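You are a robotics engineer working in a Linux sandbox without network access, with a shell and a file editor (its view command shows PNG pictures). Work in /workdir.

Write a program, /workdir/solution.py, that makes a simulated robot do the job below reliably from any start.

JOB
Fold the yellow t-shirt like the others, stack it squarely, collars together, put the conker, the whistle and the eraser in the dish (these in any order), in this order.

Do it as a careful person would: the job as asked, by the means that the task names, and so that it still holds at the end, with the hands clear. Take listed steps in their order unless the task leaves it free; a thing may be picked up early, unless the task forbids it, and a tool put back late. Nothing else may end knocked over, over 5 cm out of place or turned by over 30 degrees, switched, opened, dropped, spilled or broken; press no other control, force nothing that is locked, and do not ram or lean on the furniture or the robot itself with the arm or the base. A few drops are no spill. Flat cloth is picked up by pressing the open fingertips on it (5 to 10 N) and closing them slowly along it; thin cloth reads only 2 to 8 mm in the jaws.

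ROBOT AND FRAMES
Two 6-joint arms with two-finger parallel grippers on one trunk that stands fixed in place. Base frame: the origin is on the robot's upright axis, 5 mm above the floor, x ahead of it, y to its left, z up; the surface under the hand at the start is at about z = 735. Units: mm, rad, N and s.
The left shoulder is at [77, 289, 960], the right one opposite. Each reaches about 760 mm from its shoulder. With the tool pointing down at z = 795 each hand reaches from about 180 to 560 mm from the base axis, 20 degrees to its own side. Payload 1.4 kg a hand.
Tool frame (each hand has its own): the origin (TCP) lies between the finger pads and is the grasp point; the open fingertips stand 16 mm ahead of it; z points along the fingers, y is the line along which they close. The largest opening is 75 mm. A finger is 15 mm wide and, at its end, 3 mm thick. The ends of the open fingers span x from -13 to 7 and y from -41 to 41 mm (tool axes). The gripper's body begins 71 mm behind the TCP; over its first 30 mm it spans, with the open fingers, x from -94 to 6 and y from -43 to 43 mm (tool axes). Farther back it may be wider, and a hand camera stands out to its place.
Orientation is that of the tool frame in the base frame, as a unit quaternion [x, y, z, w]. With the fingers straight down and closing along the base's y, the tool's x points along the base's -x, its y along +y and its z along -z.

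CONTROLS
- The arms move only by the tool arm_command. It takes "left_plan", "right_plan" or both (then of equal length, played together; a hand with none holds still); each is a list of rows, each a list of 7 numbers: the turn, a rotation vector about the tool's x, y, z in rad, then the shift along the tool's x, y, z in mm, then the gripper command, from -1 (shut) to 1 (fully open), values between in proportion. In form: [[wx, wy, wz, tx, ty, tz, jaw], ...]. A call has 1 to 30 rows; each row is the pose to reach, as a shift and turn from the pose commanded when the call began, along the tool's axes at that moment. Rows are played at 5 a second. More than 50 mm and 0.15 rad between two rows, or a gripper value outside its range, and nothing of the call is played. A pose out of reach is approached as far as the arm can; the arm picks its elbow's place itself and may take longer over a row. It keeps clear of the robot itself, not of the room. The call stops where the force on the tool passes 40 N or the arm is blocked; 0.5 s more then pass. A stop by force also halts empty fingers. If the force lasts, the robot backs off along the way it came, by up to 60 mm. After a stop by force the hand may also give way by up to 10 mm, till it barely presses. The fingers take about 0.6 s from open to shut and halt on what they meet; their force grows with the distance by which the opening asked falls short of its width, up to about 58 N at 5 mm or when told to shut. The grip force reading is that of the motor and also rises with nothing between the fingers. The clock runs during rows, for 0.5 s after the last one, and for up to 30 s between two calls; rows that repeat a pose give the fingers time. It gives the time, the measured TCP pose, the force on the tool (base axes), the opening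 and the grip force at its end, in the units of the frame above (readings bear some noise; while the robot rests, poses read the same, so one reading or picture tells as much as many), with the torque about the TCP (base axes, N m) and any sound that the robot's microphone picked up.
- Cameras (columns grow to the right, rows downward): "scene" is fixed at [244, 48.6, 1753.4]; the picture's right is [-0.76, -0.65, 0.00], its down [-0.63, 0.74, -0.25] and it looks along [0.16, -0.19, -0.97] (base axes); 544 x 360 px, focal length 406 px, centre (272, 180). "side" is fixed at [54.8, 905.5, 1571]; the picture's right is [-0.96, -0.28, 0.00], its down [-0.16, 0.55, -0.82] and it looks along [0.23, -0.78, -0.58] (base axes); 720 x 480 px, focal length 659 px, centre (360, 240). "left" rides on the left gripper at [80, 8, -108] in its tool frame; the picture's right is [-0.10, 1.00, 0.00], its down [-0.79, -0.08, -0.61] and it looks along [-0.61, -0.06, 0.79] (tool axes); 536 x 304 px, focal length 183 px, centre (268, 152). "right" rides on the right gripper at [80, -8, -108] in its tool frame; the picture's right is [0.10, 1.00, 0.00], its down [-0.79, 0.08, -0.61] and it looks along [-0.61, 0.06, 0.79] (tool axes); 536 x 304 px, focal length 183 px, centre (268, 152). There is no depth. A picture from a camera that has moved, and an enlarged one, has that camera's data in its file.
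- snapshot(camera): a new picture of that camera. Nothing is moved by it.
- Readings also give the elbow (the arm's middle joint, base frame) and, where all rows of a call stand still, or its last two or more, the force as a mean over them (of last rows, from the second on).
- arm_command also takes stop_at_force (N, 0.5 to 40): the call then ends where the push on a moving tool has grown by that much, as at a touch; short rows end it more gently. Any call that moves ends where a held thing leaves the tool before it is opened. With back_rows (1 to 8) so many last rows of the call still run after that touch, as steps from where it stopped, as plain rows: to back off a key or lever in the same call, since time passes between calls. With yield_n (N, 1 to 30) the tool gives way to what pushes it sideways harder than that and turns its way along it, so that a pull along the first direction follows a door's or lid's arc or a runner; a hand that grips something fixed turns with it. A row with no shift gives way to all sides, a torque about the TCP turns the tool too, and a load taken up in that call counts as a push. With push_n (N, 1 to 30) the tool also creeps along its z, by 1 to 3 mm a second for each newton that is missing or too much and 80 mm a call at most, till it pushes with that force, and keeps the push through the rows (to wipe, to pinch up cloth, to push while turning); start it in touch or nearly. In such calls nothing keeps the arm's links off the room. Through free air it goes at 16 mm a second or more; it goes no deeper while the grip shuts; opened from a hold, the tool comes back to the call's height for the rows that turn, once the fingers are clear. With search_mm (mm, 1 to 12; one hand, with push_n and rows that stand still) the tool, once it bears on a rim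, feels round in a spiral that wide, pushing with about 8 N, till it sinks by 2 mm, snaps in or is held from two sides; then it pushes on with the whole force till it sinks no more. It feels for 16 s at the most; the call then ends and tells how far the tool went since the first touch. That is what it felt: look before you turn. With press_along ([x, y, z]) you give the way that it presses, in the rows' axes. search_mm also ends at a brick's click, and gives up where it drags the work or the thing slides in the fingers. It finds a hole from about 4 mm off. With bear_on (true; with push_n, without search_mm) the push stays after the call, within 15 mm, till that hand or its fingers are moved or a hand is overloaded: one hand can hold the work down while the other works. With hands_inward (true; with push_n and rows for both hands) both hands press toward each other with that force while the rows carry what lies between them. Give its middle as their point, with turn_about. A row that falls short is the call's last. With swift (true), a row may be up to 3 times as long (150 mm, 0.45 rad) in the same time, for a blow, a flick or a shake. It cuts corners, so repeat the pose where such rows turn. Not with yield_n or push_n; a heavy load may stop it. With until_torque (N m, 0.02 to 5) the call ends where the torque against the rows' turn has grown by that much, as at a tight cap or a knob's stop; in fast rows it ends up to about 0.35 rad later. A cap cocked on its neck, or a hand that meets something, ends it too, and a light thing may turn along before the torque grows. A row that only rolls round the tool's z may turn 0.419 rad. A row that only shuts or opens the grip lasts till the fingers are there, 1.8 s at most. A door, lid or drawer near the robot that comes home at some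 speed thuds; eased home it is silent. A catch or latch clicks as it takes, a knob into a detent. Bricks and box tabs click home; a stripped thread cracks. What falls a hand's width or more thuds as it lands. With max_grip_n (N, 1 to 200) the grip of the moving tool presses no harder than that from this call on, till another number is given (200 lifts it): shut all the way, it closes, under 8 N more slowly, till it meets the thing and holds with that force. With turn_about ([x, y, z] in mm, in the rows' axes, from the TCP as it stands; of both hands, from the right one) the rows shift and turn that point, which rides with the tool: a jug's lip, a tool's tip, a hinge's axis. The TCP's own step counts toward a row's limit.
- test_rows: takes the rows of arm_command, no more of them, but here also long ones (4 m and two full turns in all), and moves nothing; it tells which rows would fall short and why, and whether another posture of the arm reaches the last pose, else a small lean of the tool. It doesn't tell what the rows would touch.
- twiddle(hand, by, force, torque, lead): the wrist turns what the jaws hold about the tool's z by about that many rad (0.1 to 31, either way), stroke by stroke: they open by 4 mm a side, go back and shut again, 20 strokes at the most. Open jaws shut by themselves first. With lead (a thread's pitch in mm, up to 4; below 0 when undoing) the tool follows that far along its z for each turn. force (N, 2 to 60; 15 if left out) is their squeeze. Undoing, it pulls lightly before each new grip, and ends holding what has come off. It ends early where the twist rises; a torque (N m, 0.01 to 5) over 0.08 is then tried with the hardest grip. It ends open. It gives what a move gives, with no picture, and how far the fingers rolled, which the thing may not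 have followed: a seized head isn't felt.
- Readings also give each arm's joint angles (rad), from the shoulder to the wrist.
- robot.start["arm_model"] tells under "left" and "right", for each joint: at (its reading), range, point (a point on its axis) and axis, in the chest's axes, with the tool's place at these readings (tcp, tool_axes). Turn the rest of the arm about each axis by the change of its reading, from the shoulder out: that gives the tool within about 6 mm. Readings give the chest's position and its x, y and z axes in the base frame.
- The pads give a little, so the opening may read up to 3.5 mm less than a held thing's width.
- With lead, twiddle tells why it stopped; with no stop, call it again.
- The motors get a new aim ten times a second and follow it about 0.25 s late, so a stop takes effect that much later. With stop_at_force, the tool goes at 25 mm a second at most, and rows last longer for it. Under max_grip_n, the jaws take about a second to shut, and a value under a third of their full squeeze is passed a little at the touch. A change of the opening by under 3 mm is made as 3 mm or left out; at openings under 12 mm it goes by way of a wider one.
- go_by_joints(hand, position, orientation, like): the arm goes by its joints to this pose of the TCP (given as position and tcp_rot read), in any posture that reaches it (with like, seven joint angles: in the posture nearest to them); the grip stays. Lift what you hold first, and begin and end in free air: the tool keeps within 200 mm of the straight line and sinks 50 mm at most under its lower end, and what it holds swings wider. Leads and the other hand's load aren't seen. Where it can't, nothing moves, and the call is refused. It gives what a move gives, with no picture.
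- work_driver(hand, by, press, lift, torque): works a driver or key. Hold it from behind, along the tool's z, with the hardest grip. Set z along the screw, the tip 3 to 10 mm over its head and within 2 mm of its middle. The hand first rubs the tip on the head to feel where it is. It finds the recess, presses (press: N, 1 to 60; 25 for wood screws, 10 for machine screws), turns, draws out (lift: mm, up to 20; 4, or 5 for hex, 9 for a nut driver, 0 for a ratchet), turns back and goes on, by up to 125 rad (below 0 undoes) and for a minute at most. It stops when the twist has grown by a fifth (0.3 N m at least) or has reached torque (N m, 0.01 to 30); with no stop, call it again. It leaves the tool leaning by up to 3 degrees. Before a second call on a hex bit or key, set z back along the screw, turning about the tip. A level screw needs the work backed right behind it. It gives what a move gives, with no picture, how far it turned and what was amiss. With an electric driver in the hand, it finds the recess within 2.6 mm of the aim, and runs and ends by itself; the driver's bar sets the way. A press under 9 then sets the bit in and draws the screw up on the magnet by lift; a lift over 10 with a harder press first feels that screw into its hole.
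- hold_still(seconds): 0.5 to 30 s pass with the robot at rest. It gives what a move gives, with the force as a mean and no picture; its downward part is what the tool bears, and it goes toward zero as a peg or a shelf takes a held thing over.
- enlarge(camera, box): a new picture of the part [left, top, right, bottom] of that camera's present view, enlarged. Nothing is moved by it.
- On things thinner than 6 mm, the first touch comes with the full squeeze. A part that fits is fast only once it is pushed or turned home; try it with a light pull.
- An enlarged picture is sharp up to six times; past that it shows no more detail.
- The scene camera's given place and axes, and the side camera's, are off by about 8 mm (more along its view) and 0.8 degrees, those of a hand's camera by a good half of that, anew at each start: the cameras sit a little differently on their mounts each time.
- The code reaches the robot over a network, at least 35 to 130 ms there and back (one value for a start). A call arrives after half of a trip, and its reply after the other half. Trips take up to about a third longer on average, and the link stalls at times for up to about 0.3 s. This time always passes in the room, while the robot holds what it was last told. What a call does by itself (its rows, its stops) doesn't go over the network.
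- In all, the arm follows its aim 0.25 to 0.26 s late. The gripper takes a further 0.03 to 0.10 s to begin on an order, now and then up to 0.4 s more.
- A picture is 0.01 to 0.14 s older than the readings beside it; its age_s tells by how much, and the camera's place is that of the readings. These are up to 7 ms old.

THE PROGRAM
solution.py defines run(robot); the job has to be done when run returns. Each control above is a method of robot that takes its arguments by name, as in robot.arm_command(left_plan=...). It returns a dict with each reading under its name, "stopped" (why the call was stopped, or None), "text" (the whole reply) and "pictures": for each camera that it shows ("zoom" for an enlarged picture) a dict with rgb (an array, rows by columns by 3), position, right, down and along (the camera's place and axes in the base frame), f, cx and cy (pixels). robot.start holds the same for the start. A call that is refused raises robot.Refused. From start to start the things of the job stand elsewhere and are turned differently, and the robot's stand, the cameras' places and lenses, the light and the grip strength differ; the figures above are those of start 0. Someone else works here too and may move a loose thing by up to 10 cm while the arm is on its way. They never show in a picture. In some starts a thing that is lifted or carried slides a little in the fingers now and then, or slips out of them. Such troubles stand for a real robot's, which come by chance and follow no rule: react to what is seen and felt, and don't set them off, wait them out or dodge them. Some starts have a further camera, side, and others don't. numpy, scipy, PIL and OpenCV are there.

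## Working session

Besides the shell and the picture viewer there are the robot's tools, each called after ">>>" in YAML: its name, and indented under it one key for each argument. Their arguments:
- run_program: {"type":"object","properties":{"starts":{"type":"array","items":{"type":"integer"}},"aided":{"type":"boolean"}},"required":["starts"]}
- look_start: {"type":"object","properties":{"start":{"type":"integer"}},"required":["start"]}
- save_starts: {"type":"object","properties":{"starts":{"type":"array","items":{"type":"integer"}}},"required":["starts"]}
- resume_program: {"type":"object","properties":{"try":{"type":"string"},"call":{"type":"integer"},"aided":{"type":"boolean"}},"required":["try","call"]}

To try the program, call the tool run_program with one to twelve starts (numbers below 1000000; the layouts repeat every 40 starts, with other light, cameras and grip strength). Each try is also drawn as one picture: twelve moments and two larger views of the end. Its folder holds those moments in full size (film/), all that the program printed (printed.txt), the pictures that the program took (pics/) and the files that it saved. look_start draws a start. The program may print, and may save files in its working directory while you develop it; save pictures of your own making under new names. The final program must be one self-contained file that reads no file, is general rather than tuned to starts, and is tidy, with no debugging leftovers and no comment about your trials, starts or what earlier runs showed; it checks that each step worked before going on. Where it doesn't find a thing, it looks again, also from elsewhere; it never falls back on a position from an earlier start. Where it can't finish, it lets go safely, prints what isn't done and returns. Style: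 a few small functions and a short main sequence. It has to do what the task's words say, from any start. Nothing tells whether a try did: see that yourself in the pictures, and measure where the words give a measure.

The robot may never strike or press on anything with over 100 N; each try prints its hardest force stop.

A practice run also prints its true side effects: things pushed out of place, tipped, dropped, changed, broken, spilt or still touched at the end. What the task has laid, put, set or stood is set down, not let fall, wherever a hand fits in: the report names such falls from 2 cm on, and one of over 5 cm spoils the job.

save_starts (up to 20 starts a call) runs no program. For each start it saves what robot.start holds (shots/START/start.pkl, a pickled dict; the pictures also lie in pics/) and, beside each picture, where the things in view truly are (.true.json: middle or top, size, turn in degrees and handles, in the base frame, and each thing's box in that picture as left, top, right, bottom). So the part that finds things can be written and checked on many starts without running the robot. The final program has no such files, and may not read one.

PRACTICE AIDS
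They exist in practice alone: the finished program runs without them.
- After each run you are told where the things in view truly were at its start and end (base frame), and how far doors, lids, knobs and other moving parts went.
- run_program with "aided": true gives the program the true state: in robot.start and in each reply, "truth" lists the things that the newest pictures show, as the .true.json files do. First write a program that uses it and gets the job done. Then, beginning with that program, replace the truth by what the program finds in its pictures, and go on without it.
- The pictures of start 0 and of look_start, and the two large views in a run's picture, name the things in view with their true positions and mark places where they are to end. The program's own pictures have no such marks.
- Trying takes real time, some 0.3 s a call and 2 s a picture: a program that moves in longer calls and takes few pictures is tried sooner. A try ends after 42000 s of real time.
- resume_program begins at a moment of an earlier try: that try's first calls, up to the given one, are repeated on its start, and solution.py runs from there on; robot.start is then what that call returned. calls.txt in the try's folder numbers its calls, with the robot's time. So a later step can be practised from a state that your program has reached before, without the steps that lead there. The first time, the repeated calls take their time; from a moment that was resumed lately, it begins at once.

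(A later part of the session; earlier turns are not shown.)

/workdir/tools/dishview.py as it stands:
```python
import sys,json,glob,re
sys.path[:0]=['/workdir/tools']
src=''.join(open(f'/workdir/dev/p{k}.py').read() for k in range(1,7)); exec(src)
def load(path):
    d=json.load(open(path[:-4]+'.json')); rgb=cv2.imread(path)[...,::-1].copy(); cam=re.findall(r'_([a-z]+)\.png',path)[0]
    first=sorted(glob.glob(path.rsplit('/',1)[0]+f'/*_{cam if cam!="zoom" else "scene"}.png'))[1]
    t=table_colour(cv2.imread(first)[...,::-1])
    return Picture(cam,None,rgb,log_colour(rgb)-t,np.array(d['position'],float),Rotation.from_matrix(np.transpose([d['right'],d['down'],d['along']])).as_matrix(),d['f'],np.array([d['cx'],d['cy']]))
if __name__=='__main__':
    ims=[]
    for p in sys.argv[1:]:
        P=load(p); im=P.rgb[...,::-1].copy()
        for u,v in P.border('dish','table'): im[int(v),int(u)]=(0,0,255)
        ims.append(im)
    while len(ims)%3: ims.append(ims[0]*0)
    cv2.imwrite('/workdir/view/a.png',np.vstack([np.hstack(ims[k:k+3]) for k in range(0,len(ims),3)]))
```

View /workdir/view/a.png

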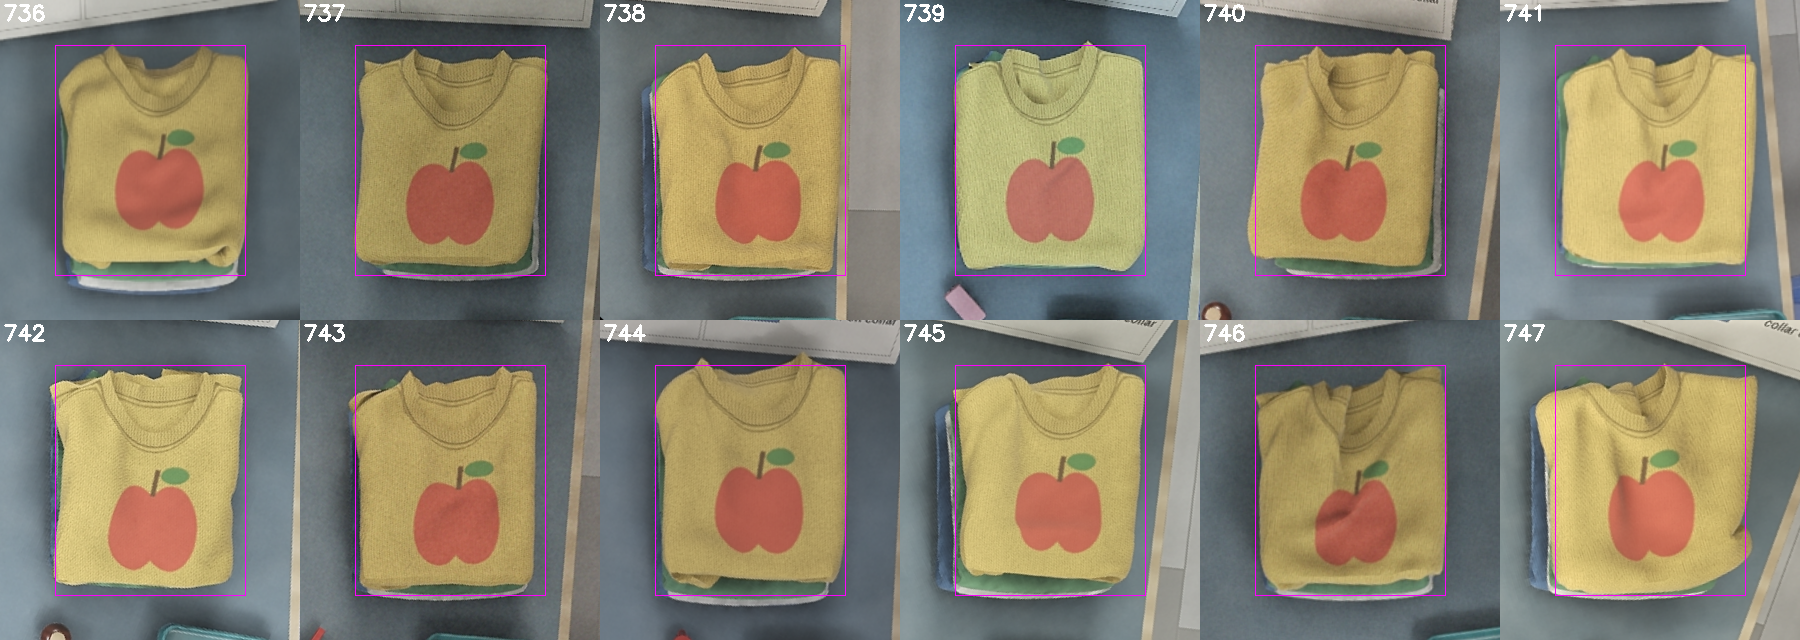

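```bash
cd /workdir && md5sum solution.py final_e.py && wc solution.py && ls && cat solution.py | sed -n 1,330p
```

```text
8dc673956d444bfb04566aa6165af4a4  solution.py
8dc673956d444bfb04566aa6165af4a4  final_e.py
 1252  7476 62417 solution.py
dev
final_a.py
final_b.py
final_c.py
final_d.py
final_e.py
mk.sh
old
pics
runs
shots
solution.py
start0
tools
view
"""Fold the yellow t-shirt, stack it on the pile, then put the three small things in the dish.

Units are mm, N and s; headings and tilts are in degrees. A hand's place is that of its fingertips.
"""
import re
from collections import namedtuple
from contextlib import contextmanager, suppress
from itertools import chain, product

import cv2
import numpy as np
from scipy.spatial import cKDTree
from scipy.spatial.transform import Rotation


class Trouble(Exception):
    """A step could not be done."""


# ---------------------------------------------------------------- arms

HANDS = ("left", "right")
SIDE = {"left": 1, "right": -1}
MOUNT = {hand: np.array([60.0, 300.0 * side, 960.0]) for hand, side in SIDE.items()}
UP = np.array([0.0, 0.0, 1.0])
TIP = np.array([4.0, 0.0, 16.0])  # the fingertips, from the TCP in the tool's axes
BOOM = np.array([76.0, 0.0, -124.0])  # the hand's camera, from the fingertips
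OPEN = 75.0
EMPTY, THIN = 0.8, 4.0  # shut jaws read more than this with cloth, and with a small thing, in them
EASY_STRETCH, FULL_STRETCH = 560.0, 775.0  # from the mount: with the fingers down, and with them level
JOINT_MIN = np.array([-2.5, -1.5, 0.5, -1.5, 0.08, -2.02])
JOINT_MAX = np.array([2.5, 2.0, 3.0, 1.5, 3.06, 2.02])
JOINT_LAG = np.radians([0.22, 0.9, 0.58, 0.62, 0.48, 0.4])  # friction makes a joint trail by this
JOINT_STIFFNESS = np.array([80e3, 80e3, 80e3, 10e3, 10e3, 10e3])  # N mm / rad

Pose = namedtuple("Pose", "tip axes jaw press", defaults=(None, 0.0))


def unit(vector):
    return vector / np.linalg.norm(vector)


def distance(one, other):
    return np.linalg.norm(one - other, axis=-1)


def turn(vector):
    return Rotation.from_rotvec(vector).as_matrix()


def turn_of(matrix):
    return Rotation.from_matrix(matrix).as_rotvec()


def level(heading):
    return np.array([np.cos(np.radians(heading)), np.sin(np.radians(heading)), 0.0])


def heading_of(vector):
    return np.degrees(np.arctan2(vector[1], vector[0]))


def tool_axes(heading, tilt=0.0):
    """Fingers down, leaning by tilt toward heading, and closing across it."""
    return turn(UP * np.radians(heading)) @ turn([0, -np.radians(tilt), 0]) @ np.diag([-1.0, 1.0, -1.0])


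def forward(hand, joints):
    """The fingertips, the tool's axes and the Jacobian at these six joint angles."""
    side = SIDE[hand]
    links = [(0, 0, 0), (20, 0, 0), (0, 0, 264), (245, 0, 60), (74, 0, 0), (0, 0, 0)]
    hinges = np.array([(0, 0, -side), (0, 1, 0), (0, 1, 0), (0, 1, 0), (0, 0, side), (-side, 0, 0)])
    place, frame, places, pins = MOUNT[hand], np.eye(3), [], []
    for link, hinge, angle in zip(links, hinges, joints - np.pi / 2 * np.array([0, 0, 1, 0, 1, 0])):
        place = place + frame @ link
        places.append(place)
        pins.append(frame @ hinge)
        frame = frame @ turn(hinge * angle)
    axes = frame @ [[0, 0, 1], [0, 1, 0], [-1, 0, 0]]
    tip = place + axes @ (TIP + [44, 0, 166.3])
    return tip, axes, np.vstack([np.cross(pins, tip - np.array(places)).T, np.transpose(pins)])


def inverse(hand, tip, axes):
    """The joint angles for a pose; one out of reach gives angles outside the joints' ranges."""
    wrist = tip - axes @ (TIP + [44, 0, 166.3]) - MOUNT[hand]
    out, fingers = unit(wrist * [1, 1, 0]), axes[:, 2]
    swivel = np.arcsin(np.clip(fingers @ np.cross(UP, out), -1, 1))
    pitch = (np.arctan2(fingers @ out, fingers[2]) + 1) % (2 * np.pi) - 1
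    ahead, above = wrist @ out - 20 - 74 * np.sin(pitch), wrist[2] - 74 * np.cos(pitch)
    upper, fore = 264.0, 252.2
    bend = np.arccos(np.clip((ahead**2 + above**2 - upper**2 - fore**2) / (2 * upper * fore), -1, 1))
    shoulder = np.arctan2(ahead, above) - np.arctan2(fore * np.sin(bend), upper + fore * np.cos(bend))
    elbow = bend + np.arctan2(60, 245)
    unrolled = np.cos(pitch) * out - np.sin(pitch) * UP
    roll = np.arctan2(np.cross(unrolled, axes[:, 0]) @ fingers, unrolled @ axes[:, 0])
    side = SIDE[hand]
    return np.array([-side * np.arctan2(out[1], out[0]), shoulder, elbow, pitch - shoulder - elbow,
                     np.pi / 2 + side * swivel, -side * roll])


class Arm:
    """One arm: where it is sent, and how far its joints and its camera are off their readings."""

    def __init__(self, hand, readings):
        self.hand = hand
        self.offsets = np.zeros(6)
        self.lag = np.zeros(6)
        self.jaw = readings[hand + "_finger_gap"]
        self.read(readings)
        self.halt()

    def halt(self):
        self.command, self.joints, self.press = (self.tcp, self.tcp_axes), self.measured, 0.0

    def read(self, readings):
        self.measured = np.delete(readings[self.hand + "_joint angles"], 2)
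        self.tcp = np.array(readings[self.hand + "_position"], float)
        self.tcp_axes = Rotation.from_quat(readings[self.hand + "_tcp_rot"]).as_matrix()
        self.gap = readings[self.hand + "_finger_gap"]

    @property
    def goal(self):
        return Pose(*forward(self.hand, self.joints + self.offsets)[:2], self.jaw, self.press)

    @property
    def tip(self):
        return forward(self.hand, self.measured + self.offsets)[0]

    def bearing(self, point):
        return heading_of(point - MOUNT[self.hand])

    def stretch(self, point):
        return distance(point[..., :2], MOUNT[self.hand][:2])

    def solve(self, tip, axes):
        return inverse(self.hand, tip, axes) - self.offsets

    def reaches(self, tip, axes, spare=0.05):
        joints = self.solve(tip, axes)
        return bool(np.all(joints > JOINT_MIN + spare) and np.all(joints < JOINT_MAX - spare))

    def leaned(self, tip, axes, jaw=None, by=0):
        """The pose with the tool leaned outward by an angle, or as near to that as the reach allows."""
        for angle in sorted(range(-60, 102, 2), key=lambda angle: abs(angle - by)):
            leaning = turn(level(self.bearing(tip) - 90) * np.radians(angle)) @ axes
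            if self.reaches(tip, leaning, 0.08):
                return Pose(tip, leaning, jaw)
        raise Trouble(f"the {self.hand} hand cannot reach {np.round(tip)}")

    def above(self, pose, height):
        return self.leaned(pose.tip + height * UP, pose.axes, pose.jaw)

    def landing(self, pose):
        """The last poses on the way down to a pose, close together so that it is reached gently."""
        return [self.above(pose, height) for height in (14, 8, 3)]

    def straight(self, start, end, count):
        """Steps (six joints, jaw, press) along a straight line."""
        twist, steps = turn_of(end.axes @ start.axes.T), []
        for part in np.arange(1, count + 1) / count:
            tip, jaw, press = (start[k] + part * (end[k] - start[k]) for k in (0, 2, 3))
            axes = turn(part * twist) @ start.axes
            if not self.reaches(tip, axes, 0.0):
                axes = self.leaned(tip, axes).axes
            steps.append(np.r_[self.solve(tip, axes), jaw, press])
        return steps

    def commands(self, steps):
        """For each step the TCP pose to command, which makes up for friction and adds the press."""
        joints, lag, commands = self.joints, self.lag, []
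        for step in steps:
            lag = np.clip(lag + np.clip((step[:6] - joints) / 0.006, -1, 1), -1, 1)
            joints = step[:6]
            give = -forward(self.hand, joints)[2][2] * step[7] / JOINT_STIFFNESS
            aim = np.clip(joints + lag * JOINT_LAG + give, JOINT_MIN, JOINT_MAX)
            tip, axes, _ = forward(self.hand, aim)
            commands.append((tip - axes @ TIP, axes, lag, step))
        return commands

    def rows(self, commands):
        origin, frame = self.command
        return [np.r_[turn_of(frame.T @ axes), frame.T @ (tcp - origin),
                      np.clip(2 * step[6] / OPEN - 1, -1, 1)].tolist() for tcp, axes, _, step in commands]

    def sent(self, command):
        *self.command, self.lag, step = command
        self.joints, self.jaw, self.press = step[:6], step[6], step[7]


def subdivided(arms, steps):
    """The arms' commands for their joint steps, with any step halved that is too long for one row."""
    steps = [[np.r_[arm.joints, arm.jaw, arm.press], *own] for arm, own in zip(arms, steps)]
    for _ in range(8):
        commands = [arm.commands(own[1:]) for arm, own in zip(arms, steps)]
        too_long = {k for arm, own in zip(arms, commands) for k, (a, b) in enumerate(zip([arm.command] + own, own))
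                    if distance(a[0], b[0]) > 48 or np.linalg.norm(turn_of(b[1] @ a[1].T)) > 0.14}
        if not too_long:
            break
        for k, own in product(sorted(too_long, reverse=True), steps):
            own.insert(k + 1, (own[k] + own[k + 1]) / 2)
    return commands


class Body:
    """Both arms, moved together."""

    def __init__(self, robot):
        self.robot = robot
        self.arms = {hand: Arm(hand, robot.start) for hand in HANDS}
        self.left, self.right = self.arms.values()

    def read(self, readings):
        for arm in self.arms.values():
            arm.read(readings)

    def glide(self, speed=120.0, **paths):
        """Move each named hand straight through its poses (one, or a list), in step with the other."""
        paths = {hand: path if isinstance(path, list) else [path] for hand, path in paths.items()}
        last = {hand: self.arms[hand].goal for hand in paths}
        steps = {hand: [] for hand in paths}
        for poses in zip(*paths.values()):
            ends = {hand: pose if pose.jaw is not None else pose._replace(jaw=last[hand].jaw)
                    for hand, pose in zip(paths, poses)}
            seconds = max(max(np.linalg.norm(end.tip - last[hand].tip) / speed, abs(end.press - last[hand].press) / 12,
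                              np.linalg.norm(turn_of(end.axes @ last[hand].axes.T)) / 0.6)
                          for hand, end in ends.items())
            for hand, end in ends.items():
                steps[hand] += self.arms[hand].straight(last[hand], end, int(5 * seconds) + 1)
            last = ends
        self.play(steps)

    def follow(self, speed, *pairs):
        """Move both hands through pairs of poses."""
        self.glide(speed, **{hand: [pair[hand] for pair in pairs] for hand in HANDS})

    def swing(self, **poses):
        """Move each named hand to a pose by its joints, through free air."""
        spans = {}
        for hand, pose in poses.items():
            arm = self.arms[hand]
            if np.linalg.norm(arm.tip - arm.goal.tip) > 25:
                self.regain(arm)
            jaw = arm.jaw if pose.jaw is None else pose.jaw
            spans[hand] = np.r_[arm.joints, arm.jaw, 0], np.r_[arm.solve(pose.tip, pose.axes), jaw, 0]
        count = max(int(np.abs(end - start)[:6].max() / 0.1) + 1 for start, end in spans.values())
        self.play({hand: np.linspace(*span, count + 1)[1:] for hand, span in spans.items()})

    def play(self, steps):
        """Play each named hand's joint steps, in as many calls as it takes."""
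        arms, steps = [self.arms[hand] for hand in steps], list(steps.values())
        while len(steps[0]):
            commands = subdivided(arms, steps)
            played = self.send(arms, [own[:30] for own in commands])
            steps = [[step for *_, step in own[played:]] for own in commands]

    def send(self, arms, commands):
        """Make one call, and tell how many rows it played: a row that falls short is its last."""
        reply = self.robot.arm_command(**{arm.hand + "_plan": arm.rows(own) for arm, own in zip(arms, commands)})
        self.read(reply)
        short_rows = re.findall(r"row (\d+)", " ".join(str(reply[key]) for key in reply if "out of reach" in key))
        played = max(map(int, short_rows), default=len(commands[0]))
        for arm, own in zip(arms, commands):
            arm.sent(own[played - 1])
            if reply["stopped"]:
                arm.halt()
        if reply["stopped"]:
            raise Trouble(f"a move {reply['stopped']}")
        if short_rows:
            missing = max(distance(arm.tip, arm.goal.tip) for arm in arms)
            for arm in arms:
                self.regain(arm)
            if missing > 40:
                raise Trouble("a hand fell short of its goal")
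        return played

    def regain(self, arm):
        """Give an arm whose commanded pose is in doubt a known one again: the pose that it is in."""
        with suppress(self.robot.Refused):
            reply = self.robot.go_by_joints(hand=arm.hand, position=arm.tcp.tolist(),
                                            orientation=Rotation.from_matrix(arm.tcp_axes).as_quat().tolist(),
                                            like=np.insert(arm.measured, 2, 0).tolist())
            arm.halt()
            self.read(reply)


# ---------------------------------------------------------------- pictures

class Frame(namedtuple("Frame", "origin heading")):
    """A level frame: along its heading, to the left of it, and up."""

    def at(self, along, left, up=0.0):
        return self.world([along, left, up])

    def world(self, points):
        return self.origin + points @ turn(UP * np.radians(self.heading)).T

    def local(self, points):
        return (points - self.origin) @ turn(UP * np.radians(self.heading))

    def toward(self, other, count):
        """Evenly spaced frames from this one to the other."""
        return list(map(Frame, *(np.linspace(first, last, count) for first, last in zip(self, other))))


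Blob = namedtuple("Blob", "frame length width points core")
RING = np.array([level(heading) for heading in range(0, 360, 10)])

# Tests on log(red / green), log(blue / green) and log(green), each taken against the table top's.
COLOURS = {
    "table": lambda r, b, v: (abs(r) < 0.055) & (abs(b) < 0.06),
    "ground": lambda r, b, v: COLOURS["table"](r, b, v) | (abs(r - 0.1) < 0.1) & (v > -0.1),
    "yellow": lambda r, b, v: (abs(r - 0.21) < 0.13) & (b < -0.33),
    "print": lambda r, b, v: (r > 0.5) & (b < -0.12),
    "green": lambda r, b, v: (r < -0.03) & (r > -0.3) & (b < -0.15),
    "dish": lambda r, b, v: (r < -0.13) & (abs(b + 0.03) < 0.09),
    "warm": lambda r, b, v: (r > 0.24 + np.clip(v, -0.8, 0) / 20) & (b > -0.3),
}


def grown(mask, by):
    return cv2.dilate(mask.astype(np.uint8), np.ones((2 * by + 1, 2 * by + 1), np.uint8)) > 0


def shrunk(mask, by):
    return ~grown(~mask, by)


def thinned(points, step):
    cell = [step, step, 0.5]
```

>>> run_program:
  starts: [748,749,750,751,752,753,754,755,756,757,758,759]

```text
start 748: the program ran to its end; ended at 289 s after 138 calls; force stops 0; side effects: none; picture: runs/053_start748/film.png
truly, at the start (base frame, mm): yellow t-shirt middle [590.0, 242.0, 737.0], its own corners (two of the hem, then the upper outer ends) [[378.0, 432.0, 736.0], [342.0, 101.0, 737.0], [677.0, -21.0, 737.0], [731.0, 481.0, 737.0]], the middle of its top edge [792.0, 220.0, 736.0], 100% lying open; conker middle [426.0, -132.0, 746.0], turned 84.0 degrees; finds dish top [367.0, -267.0, 738.0], turned -94.0 degrees; whistle middle [332.0, -100.0, 743.0], turned 115.0 degrees; eraser middle [408.0, -29.0, 742.0], turned 103.0 degrees; dish middle [367.0, -267.0, 748.0], turned -94.0 degrees; folded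 green t-shirt middle [589.0, -164.0, 786.0], turned -90.0 degrees; folded white t-shirt middle [595.0, -168.0, 765.0], turned -89.0 degrees; folded blue t-shirt middle [599.0, -164.0, 744.0], turned -92.0 degrees
truly, at the end (base frame, mm): yellow t-shirt middle [589.0, -166.0, 810.0], its own corners (two of the hem, then the upper outer ends) [[689.0, -131.0, 798.0], [700.0, -193.0, 798.0], [623.0, -115.0, 798.0], [617.0, -197.0, 806.0]], the middle of its top edge [690.0, -162.0, 802.0], 25% lying open; conker middle [363.0, -238.0, 750.0], turned -170.0 degrees; finds dish top [367.0, -267.0, 738.0], turned -94.0 degrees; whistle middle [376.0, -292.0, 747.0], turned -89.0 degrees; eraser middle [342.0, -283.0, 746.0], turned -94.0 degrees

start 749: the program ran to its end; ended at 195 s after 101 calls; force stops 0; side effects: found whistle on the floor; found eraser on the floor; found eraser was dropped, not set down; picture: runs/053_start749/film.png
truly, at the start (base frame, mm): yellow t-shirt middle [651.0, 197.0, 742.0], its own corners (two of the hem, then the upper outer ends) [[440.0, 389.0, 741.0], [402.0, 58.0, 742.0], [736.0, -66.0, 742.0], [794.0, 435.0, 742.0]], the middle of its top edge [852.0, 174.0, 741.0], 100% lying open; conker middle [492.0, -180.0, 751.0], turned -107.0 degrees; finds dish top [435.0, -299.0, 743.0], turned -9.0 degrees; whistle middle [435.0, -13.0, 748.0], turned -144.0 degrees; eraser middle [405.0, 39.0, 747.0], turned -8.0 degrees; dish middle [435.0, -299.0, 753.0], turned -9.0 degrees
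truly, at the end (base frame, mm): yellow t-shirt middle [422.0, -211.0, 748.0], its own corners (two of the hem, then the upper outer ends) [[340.0, -254.0, 657.0], [425.0, -409.0, 664.0], [534.0, -179.0, 748.0], [353.0, -18.0, 666.0]], the middle of its top edge [536.0, -72.0, 748.0], 48% lying open; conker middle [464.0, -235.0, 754.0], turned 40.0 degrees; finds dish top [435.0, -299.0, 743.0], turned -9.0 degrees; whistle middle [-274.0, -402.0, 10.0], turned -57.0 degrees; eraser middle [253.0, -275.0, 7.0], turned -138.0 degrees
Not done: folding and stacking the t-shirt, and putting the conker, the whistle and the eraser in the dish; the fingers got no hold of the shirt.

start 750: the program ran to its end; ended at 340 s after 158 calls; force stops 0; side effects: none; picture: runs/053_start750/film.png
truly, at the start (base frame, mm): yellow t-shirt middle [578.0, 267.0, 734.0], its own corners (two of the hem, then the upper outer ends) [[377.0, 470.0, 734.0], [322.0, 141.0, 734.0], [650.0, -1.0, 735.0], [733.0, 497.0, 735.0]], the middle of its top edge [778.0, 234.0, 733.0], 100% lying open; conker middle [363.0, -56.0, 744.0], turned -79.0 degrees; finds dish top [357.0, -215.0, 736.0], turned -100.0 degrees; whistle middle [409.0, -7.0, 741.0], turned -174.0 degrees; eraser middle [373.0, 86.0, 740.0], turned -106.0 degrees; dish middle [357.0, -215.0, 746.0], turned -100.0 degrees; folded green t-shirt middle [563.0, -175.0, 784.0], turned -97.0 degrees; folded white t-shirt middle [566.0, -183.0, 763.0], turned -96.0 degrees; folded blue t-shirt middle [571.0, -179.0, 742.0], turned -98.0 degrees
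truly, at the end (base frame, mm): yellow t-shirt middle [553.0, -176.0, 806.0], its own corners (two of the hem, then the upper outer ends) [[657.0, -153.0, 796.0], [636.0, -178.0, 796.0], [579.0, -115.0, 795.0], [576.0, -218.0, 804.0]], the middle of its top edge [664.0, -202.0, 796.0], 26% lying open; conker middle [363.0, -187.0, 748.0], turned 2.0 degrees; finds dish top [359.0, -216.0, 736.0], turned -100.0 degrees; whistle middle [377.0, -232.0, 745.0], turned -98.0 degrees; eraser middle [345.0, -223.0, 744.0], turned 66.0 degrees

start 751: the program ran to its end; ended at 289 s after 135 calls; force stops 0; side effects: none; picture: runs/053_start751/film.png
truly, at the start (base frame, mm): yellow t-shirt middle [531.0, 325.0, 747.0], its own corners (two of the hem, then the upper outer ends) [[323.0, 519.0, 747.0], [281.0, 189.0, 747.0], [614.0, 60.0, 747.0], [670.0, 559.0, 746.0]], the middle of its top edge [733.0, 300.0, 746.0], 100% lying open; conker middle [372.0, -74.0, 757.0], turned 26.0 degrees; finds dish top [377.0, -190.0, 749.0], turned -98.0 degrees; whistle middle [312.0, -56.0, 754.0], turned -104.0 degrees; eraser middle [405.0, 18.0, 753.0], turned 98.0 degrees; dish middle [377.0, -190.0, 759.0], turned -98.0 degrees; folded green t-shirt middle [596.0, -77.0, 797.0], turned -76.0 degrees; folded white t-shirt middle [602.0, -81.0, 776.0], turned -75.0 degrees; folded blue t-shirt middle [606.0, -72.0, 755.0], turned -77.0 degrees
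truly, at the end (base frame, mm): yellow t-shirt middle [585.0, -72.0, 818.0], its own corners (two of the hem, then the upper outer ends) [[681.0, -15.0, 809.0], [703.0, -74.0, 809.0], [602.0, -16.0, 808.0], [618.0, -103.0, 817.0]], the middle of its top edge [682.0, -49.0, 813.0], 27% lying open; conker middle [379.0, -160.0, 761.0], turned 93.0 degrees; finds dish top [378.0, -190.0, 749.0], turned -98.0 degrees; whistle middle [386.0, -208.0, 758.0], turned -96.0 degrees; eraser middle [354.0, -208.0, 757.0], turned 83.0 degrees

start 752: the program ran to its end; ended at 358 s after 166 calls; force stops 0; side effects: none; picture: runs/053_start752/film.png
truly, at the start (base frame, mm): yellow t-shirt middle [554.0, 372.0, 744.0], its own corners (two of the hem, then the upper outer ends) [[327.0, 546.0, 744.0], [317.0, 213.0, 744.0], [661.0, 117.0, 745.0], [676.0, 621.0, 745.0]], the middle of its top edge [757.0, 366.0, 743.0], 100% lying open; conker middle [357.0, 167.0, 754.0], turned 69.0 degrees; finds dish top [381.0, -140.0, 746.0], turned -90.0 degrees; whistle middle [337.0, 9.0, 751.0], turned -99.0 degrees; eraser middle [425.0, 138.0, 750.0], turned 29.0 degrees; dish middle [381.0, -140.0, 756.0], turned -90.0 degrees
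truly, at the end (base frame, mm): yellow t-shirt middle [571.0, -70.0, 817.0], its own corners (two of the hem, then the upper outer ends) [[672.0, -25.0, 806.0], [679.0, -106.0, 806.0], [596.0, -17.0, 805.0], [605.0, -97.0, 814.0]], the middle of its top edge [668.0, -73.0, 813.0], 26% lying open; conker middle [379.0, -113.0, 758.0], turned 71.0 degrees; finds dish top [381.0, -139.0, 746.0], turned -90.0 degrees; whistle middle [364.0, -160.0, 755.0], turned -81.0 degrees; eraser middle [402.0, -150.0, 754.0], turned 89.0 degrees

start 753: the program ran to its end; ended at 260 s after 130 calls; force stops 0; side effects: none; picture: runs/053_start753/film.png
truly, at the start (base frame, mm): yellow t-shirt middle [526.0, 193.0, 741.0], its own corners (two of the hem, then the upper outer ends) [[298.0, 365.0, 740.0], [291.0, 32.0, 741.0], [635.0, -61.0, 741.0], [646.0, 443.0, 741.0]], the middle of its top edge [729.0, 189.0, 740.0], 100% lying open; conker middle [326.0, -144.0, 750.0], turned -161.0 degrees; finds dish top [365.0, -331.0, 742.0], turned -85.0 degrees; whistle middle [391.0, -184.0, 747.0], turned 37.0 degrees; eraser middle [353.0, -78.0, 746.0], turned 106.0 degrees; dish middle [365.0, -331.0, 752.0], turned -85.0 degrees; folded green t-shirt middle [560.0, -199.0, 790.0], turned -82.0 degrees; folded white t-shirt middle [566.0, -200.0, 769.0], turned -81.0 degrees; folded blue t-shirt middle [571.0, -196.0, 748.0], turned -83.0 degrees
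truly, at the end (base frame, mm): yellow t-shirt middle [549.0, -203.0, 812.0], its own corners (two of the hem, then the upper outer ends) [[652.0, -160.0, 802.0], [669.0, -216.0, 802.0], [583.0, -145.0, 802.0], [570.0, -251.0, 811.0]], the middle of its top edge [644.0, -186.0, 807.0], 27% lying open; conker middle [360.0, -294.0, 754.0], turned 133.0 degrees; finds dish top [365.0, -331.0, 742.0], turned -85.0 degrees; whistle middle [340.0, -363.0, 751.0], turned -83.0 degrees; eraser middle [380.0, -349.0, 750.0], turned 96.0 degrees; dish middle [365.0, -331.0, 752.0], turned -85.0 degrees

start 754: the program ran to its end; ended at 281 s after 135 calls; force stops 0; side effects: none; picture: runs/053_start754/film.png
truly, at the start (base frame, mm): yellow t-shirt middle [442.0, 229.0, 748.0], its own corners (two of the hem, then the upper outer ends) [[213.0, 399.0, 747.0], [208.0, 66.0, 748.0], [553.0, -25.0, 748.0], [560.0, 480.0, 748.0]], the middle of its top edge [645.0, 226.0, 747.0], 100% lying open; conker middle [339.0, 4.0, 757.0], turned -143.0 degrees; finds dish top [290.0, -273.0, 749.0], turned -98.0 degrees; whistle middle [252.0, -143.0, 754.0], turned -37.0 degrees; eraser middle [251.0, 18.0, 753.0], turned -5.0 degrees; dish middle [290.0, -273.0, 759.0], turned -98.0 degrees; folded green t-shirt middle [503.0, -164.0, 797.0], turned -91.0 degrees; folded white t-shirt middle [507.0, -174.0, 776.0], turned -90.0 degrees; folded blue t-shirt middle [512.0, -170.0, 755.0], turned -92.0 degrees
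truly, at the end (base frame, mm): yellow t-shirt middle [496.0, -166.0, 820.0], its own corners (two of the hem, then the upper outer ends) [[601.0, -87.0, 809.0], [596.0, -186.0, 809.0], [545.0, -125.0, 809.0], [527.0, -198.0, 817.0]], the middle of its top edge [592.0, -150.0, 818.0], 27% lying open; conker middle [291.0, -242.0, 761.0], turned 34.0 degrees; finds dish top [290.0, -273.0, 749.0], turned -99.0 degrees; whistle middle [298.0, -286.0, 758.0], turned -96.0 degrees; eraser middle [260.0, -285.0, 757.0], turned -98.0 degrees; dish middle [290.0, -273.0, 759.0], turned -99.0 degrees

start 755: the program ran to its end; ended at 287 s after 140 calls; force stops 0; side effects: none; picture: runs/053_start755/film.png
truly, at the start (base frame, mm): yellow t-shirt middle [590.0, 277.0, 735.0], its own corners (two of the hem, then the upper outer ends) [[360.0, 447.0, 735.0], [356.0, 114.0, 735.0], [701.0, 23.0, 736.0], [708.0, 527.0, 736.0]], the middle of its top edge [792.0, 274.0, 735.0], 100% lying open; conker middle [417.0, -52.0, 745.0], turned 79.0 degrees; finds dish top [473.0, -232.0, 737.0], turned -86.0 degrees; whistle middle [386.0, -171.0, 742.0], turned 101.0 degrees; eraser middle [470.0, -40.0, 741.0], turned 81.0 degrees; dish middle [473.0, -232.0, 747.0], turned -86.0 degrees; folded green t-shirt middle [682.0, -128.0, 785.0], turned -80.0 degrees; folded white t-shirt middle [688.0, -129.0, 764.0], turned -79.0 degrees; folded blue t-shirt middle [693.0, -124.0, 743.0], turned -81.0 degrees
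truly, at the end (base frame, mm): yellow t-shirt middle [674.0, -133.0, 807.0], its own corners (two of the hem, then the upper outer ends) [[762.0, -72.0, 798.0], [795.0, -133.0, 797.0], [706.0, -64.0, 796.0], [701.0, -168.0, 805.0]], the middle of its top edge [774.0, -118.0, 817.0], 26% lying open; conker middle [465.0, -200.0, 749.0], turned 146.0 degrees; finds dish top [473.0, -231.0, 737.0], turned -85.0 degrees; whistle middle [460.0, -249.0, 746.0], turned 97.0 degrees; eraser middle [494.0, -252.0, 745.0], turned -85.0 degrees

start 756: the program ran to its end; ended at 356 s after 163 calls; force stops 0; side effects: none; picture: runs/053_start756/film.png
truly, at the start (base frame, mm): yellow t-shirt middle [580.0, 294.0, 743.0], its own corners (two of the hem, then the upper outer ends) [[342.0, 452.0, 743.0], [355.0, 119.0, 743.0], [704.0, 46.0, 744.0], [685.0, 550.0, 744.0]], the middle of its top edge [783.0, 301.0, 743.0], 100% lying open; conker middle [423.0, -123.0, 753.0], turned -96.0 degrees; finds dish top [447.0, -223.0, 745.0], turned -86.0 degrees; whistle middle [401.0, -63.0, 750.0], turned -59.0 degrees; eraser middle [443.0, 69.0, 749.0], turned -20.0 degrees; dish middle [447.0, -223.0, 755.0], turned -86.0 degrees; folded green t-shirt middle [661.0, -153.0, 793.0], turned -89.0 degrees; folded white t-shirt middle [665.0, -163.0, 772.0], turned -88.0 degrees; folded blue t-shirt middle [670.0, -159.0, 751.0], turned -91.0 degrees
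truly, at the end (base frame, mm): yellow t-shirt middle [656.0, -152.0, 815.0], its own corners (two of the hem, then the upper outer ends) [[767.0, -94.0, 805.0], [766.0, -173.0, 805.0], [686.0, -98.0, 804.0], [681.0, -187.0, 813.0]], the middle of its top edge [755.0, -148.0, 814.0], 27% lying open; conker middle [442.0, -191.0, 757.0], turned -117.0 degrees; finds dish top [447.0, -223.0, 745.0], turned -86.0 degrees; whistle middle [471.0, -249.0, 754.0], turned 122.0 degrees; eraser middle [427.0, -248.0, 753.0], turned 95.0 degrees

start 757: the program ran to its end; ended at 405 s after 188 calls; force stops 0; side effects: none; picture: runs/053_start757/film.png
truly, at the start (base frame, mm): yellow t-shirt middle [556.0, 405.0, 742.0], its own corners (two of the hem, then the upper outer ends) [[328.0, 576.0, 741.0], [321.0, 243.0, 742.0], [665.0, 150.0, 743.0], [677.0, 654.0, 743.0]], the middle of its top edge [759.0, 400.0, 741.0], 100% lying open; conker middle [339.0, 84.0, 752.0], turned -7.0 degrees; finds dish top [391.0, -111.0, 744.0], turned -92.0 degrees; whistle middle [523.0, 143.0, 749.0], turned -180.0 degrees; eraser middle [416.0, 163.0, 748.0], turned 47.0 degrees; dish middle [391.0, -111.0, 754.0], turned -92.0 degrees; folded green t-shirt middle [593.0, -18.0, 792.0], turned -79.0 degrees; folded white t-shirt middle [600.0, -18.0, 770.0], turned -77.0 degrees; folded blue t-shirt middle [604.0, -11.0, 750.0], turned -80.0 degrees
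truly, at the end (base frame, mm): yellow t-shirt middle [585.0, -17.0, 814.0], its own corners (two of the hem, then the upper outer ends) [[671.0, 57.0, 808.0], [707.0, -36.0, 803.0], [618.0, 40.0, 803.0], [615.0, -43.0, 811.0]], the middle of its top edge [677.0, 5.0, 810.0], 27% lying open; conker middle [384.0, -85.0, 756.0], turned 128.0 degrees; finds dish top [389.0, -111.0, 744.0], turned -93.0 degrees; whistle middle [404.0, -142.0, 753.0], turned 104.0 degrees; eraser middle [361.0, -128.0, 752.0], turned 88.0 degrees
Trying again, as a small thing is no longer where it was

start 758: the program ran to its end; ended at 328 s after 148 calls; force stops 0; side effects: none; picture: runs/053_start758/film.png
truly, at the start (base frame, mm): yellow t-shirt middle [560.0, 283.0, 734.0], its own corners (two of the hem, then the upper outer ends) [[356.0, 483.0, 733.0], [305.0, 153.0, 734.0], [634.0, 16.0, 734.0], [711.0, 515.0, 734.0]], the middle of its top edge [760.0, 252.0, 733.0], 100% lying open; conker middle [304.0, -42.0, 743.0], turned -108.0 degrees; finds dish top [343.0, -206.0, 735.0], turned -77.0 degrees; whistle middle [399.0, 0.0, 740.0], turned -65.0 degrees; eraser middle [332.0, 10.0, 739.0], turned 16.0 degrees; dish middle [343.0, -206.0, 745.0], turned -77.0 degrees; folded green t-shirt middle [561.0, -181.0, 783.0], turned -92.0 degrees; folded white t-shirt middle [567.0, -185.0, 762.0], turned -91.0 degrees
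truly, at the end (base frame, mm): yellow t-shirt middle [558.0, -185.0, 807.0], its own corners (two of the hem, then the upper outer ends) [[660.0, -129.0, 808.0], [664.0, -211.0, 795.0], [584.0, -128.0, 795.0], [597.0, -219.0, 804.0]], the middle of its top edge [659.0, -193.0, 800.0], 26% lying open; conker middle [336.0, -177.0, 747.0], turned 130.0 degrees; finds dish top [343.0, -206.0, 735.0], turned -77.0 degrees; whistle middle [324.0, -226.0, 744.0], turned -78.0 degrees; eraser middle [357.0, -221.0, 743.0], turned 117.0 degrees
Trying again, as a small thing is no longer where it was

start 759: the program ran to its end; ended at 159 s after 96 calls; force stops 0; side effects: none; picture: runs/053_start759/film.png
truly, at the start (base frame, mm): yellow t-shirt middle [345.0, 233.0, 750.0], its own corners (two of the hem, then the upper outer ends) [[61.0, 208.0, 750.0], [277.0, -44.0, 750.0], [596.0, 116.0, 751.0], [268.0, 499.0, 751.0]], the middle of its top edge [499.0, 365.0, 750.0], 100% lying open; conker middle [426.0, -180.0, 760.0], turned 120.0 degrees; finds dish top [563.0, -245.0, 752.0], turned -50.0 degrees; whistle middle [455.0, -83.0, 757.0], turned 43.0 degrees; eraser middle [378.0, -116.0, 756.0], turned 45.0 degrees; dish middle [563.0, -245.0, 762.0], turned -50.0 degrees; folded green t-shirt middle [665.0, -39.0, 800.0], turned -41.0 degrees; folded white t-shirt middle [671.0, -36.0, 779.0], turned -40.0 degrees; folded blue t-shirt middle [672.0, -29.0, 758.0], turned -43.0 degrees
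truly, at the end (base frame, mm): yellow t-shirt middle [672.0, -47.0, 833.0], its own corners (two of the hem, then the upper outer ends) [[727.0, 80.0, 794.0], [751.0, 12.0, 812.0], [628.0, -12.0, 811.0], [640.0, 0.0, 811.0]], the middle of its top edge [766.0, -25.0, 856.0], 22% lying open; conker middle [426.0, -180.0, 760.0], turned 120.0 degrees; finds dish top [563.0, -245.0, 752.0], turned -50.0 degrees; whistle middle [455.0, -83.0, 757.0], turned 43.0 degrees; eraser middle [378.0, -116.0, 756.0], turned 45.0 degrees; leaflet middle [91.0, 896.0, 881.0], turned -45.0 degrees
Not done: folding and stacking the t-shirt, and putting the conker, the whistle and the eraser in the dish; a move stopped in row 11 (left hand): the arm was blocked (arm near the other arm); the commanded pose is now the measured one.
```

```bash
cd /workdir && python3 tools/fin.py 053; python3 tools/prot.py 053; ls tools dev; ls runs/053_start749 runs/053_start749/pics runs/053_start749/film; cat runs/053_start749/printed.txt
```

```text
748 edges off [ 8. -4.] [11.  1.] size [220. 184.] green [217. 179.]
749 edges off [-220.  -76.] [-213.  116.] size [228. 373.] green [221. 181.]
750 edges off [-4. -2.] [11.  2.] size [233. 185.] green [219. 182.]
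751 edges off [2. 1.] [-2. 13.] size [216. 191.] green [219. 179.]
752 edges off [ 3. -1.] [-5.  9.] size [214. 193.] green [222. 183.]
753 edges off [-1. -6.] [-6.  4.] size [218. 190.] green [223. 180.]
754 edges off [ 1. -5.] [ 0. 15.] size [223. 205.] green [224. 184.]
755 edges off [ 2. -4.] [0. 3.] size [221. 187.] green [222. 180.]
756 edges off [ 5. -2.] [6. 5.] size [222. 191.] green [222. 183.]
757 edges off [ 2. -5.] [-3.  8.] size [212. 189.] green [217. 177.]
758 edges off [ 7. -6.] [3. 1.] size [214. 188.] green [217. 180.]
759 edges off [-43. 233.] [ 25. 291.] size [287. 238.] green [219. 180.]
10 yellow pct 10/50/90 [[1.0, 4.0, 1.0, 1.0], [2.0, 7.0, 2.0, 3.0], [4.0, 12.0, 5.0, 5.0]] green [2. 7. 2. 2.]
dev:
e1.py
e10.py
e11.py
e12.py
e13.py
e14.py
e15.py
e16.py
e17.py
e2.py
e3.py
e4.py
e5.py
e6.py
e7.py
e8.py
e9.py
keys.py
lib0.py
old_p6_before_merge.txt
p1.py
p2.py
p3.py
p4.py
p5.py
p6.py
r1.py
r2.py
r3.py
x0.py

tools:
aside.py
cal1.py
cal2.py
caps.py
col.py
coll.pkl
coll.py
coll2.py
colstat.py
corn.py
dfit.py
dishfit.py
dishview.py
dry.sh
ed.py
fake.py
fin.py
fin2.py
half.py
hem.py
hs.py
lay.py
mont.py
ortho.py
phant.py
places.py
prot.py
recal.py
rim.py
skew.py
st.sh
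stage.py
stiff.py
sum.sh
t1.py
t2.py
t3.py
t4.py
t5.py
tcal.py
thr.py
thr2.py
thr3.py
tmpl.py
top.py
top2.py
trk.py
truth.py
v.sh
vs.sh
runs/053_start749:
calls.txt
film
film.png
pics
printed.txt
solution.py

runs/053_start749/film:
00_0s.png
01_11s.png
02_30s.png
03_48s.png
04_57s.png
05_69s.png
06_86s.png
07_96s.png
08_124s.png
09_139s.png
10_162s.png
11_195s.png

runs/053_start749/pics:
000_left.json
000_left.png
000_right.json
000_right.png
000_scene.json
000_scene.png
000_side.json
000_side.png
004_scene.json
004_scene.png
008_left.json
008_left.png
010_left.json
010_left.png
012_left.json
012_left.png
015_left.json
015_left.png
017_left.json
017_left.png
020_left.json
020_left.png
027_right.json
027_right.png
029_right.json
029_right.png
032_right.json
032_right.png
034_right.json
034_right.png
036_right.json
036_right.png
039_right.json
039_right.png
043_scene.json
043_scene.png
044_scene.json
044_scene.png
045_zoom.json
045_zoom.png
046_scene.json
046_scene.png
051_right.json
051_right.png
056_right.json
056_right.png
066_scene.json
066_scene.png
067_scene.json
067_scene.png
068_zoom.json
068_zoom.png
073_right.json
073_right.png
078_right.json
078_right.png
088_scene.json
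088_scene.png
089_scene.json
089_scene.png
090_zoom.json
090_zoom.png
097_scene.json
097_scene.png
100_left.json
100_left.png
101_right.json
101_right.png
Not done: folding and stacking the t-shirt, and putting the conker, the whistle and the eraser in the dish; the fingers got no hold of the shirt.
```

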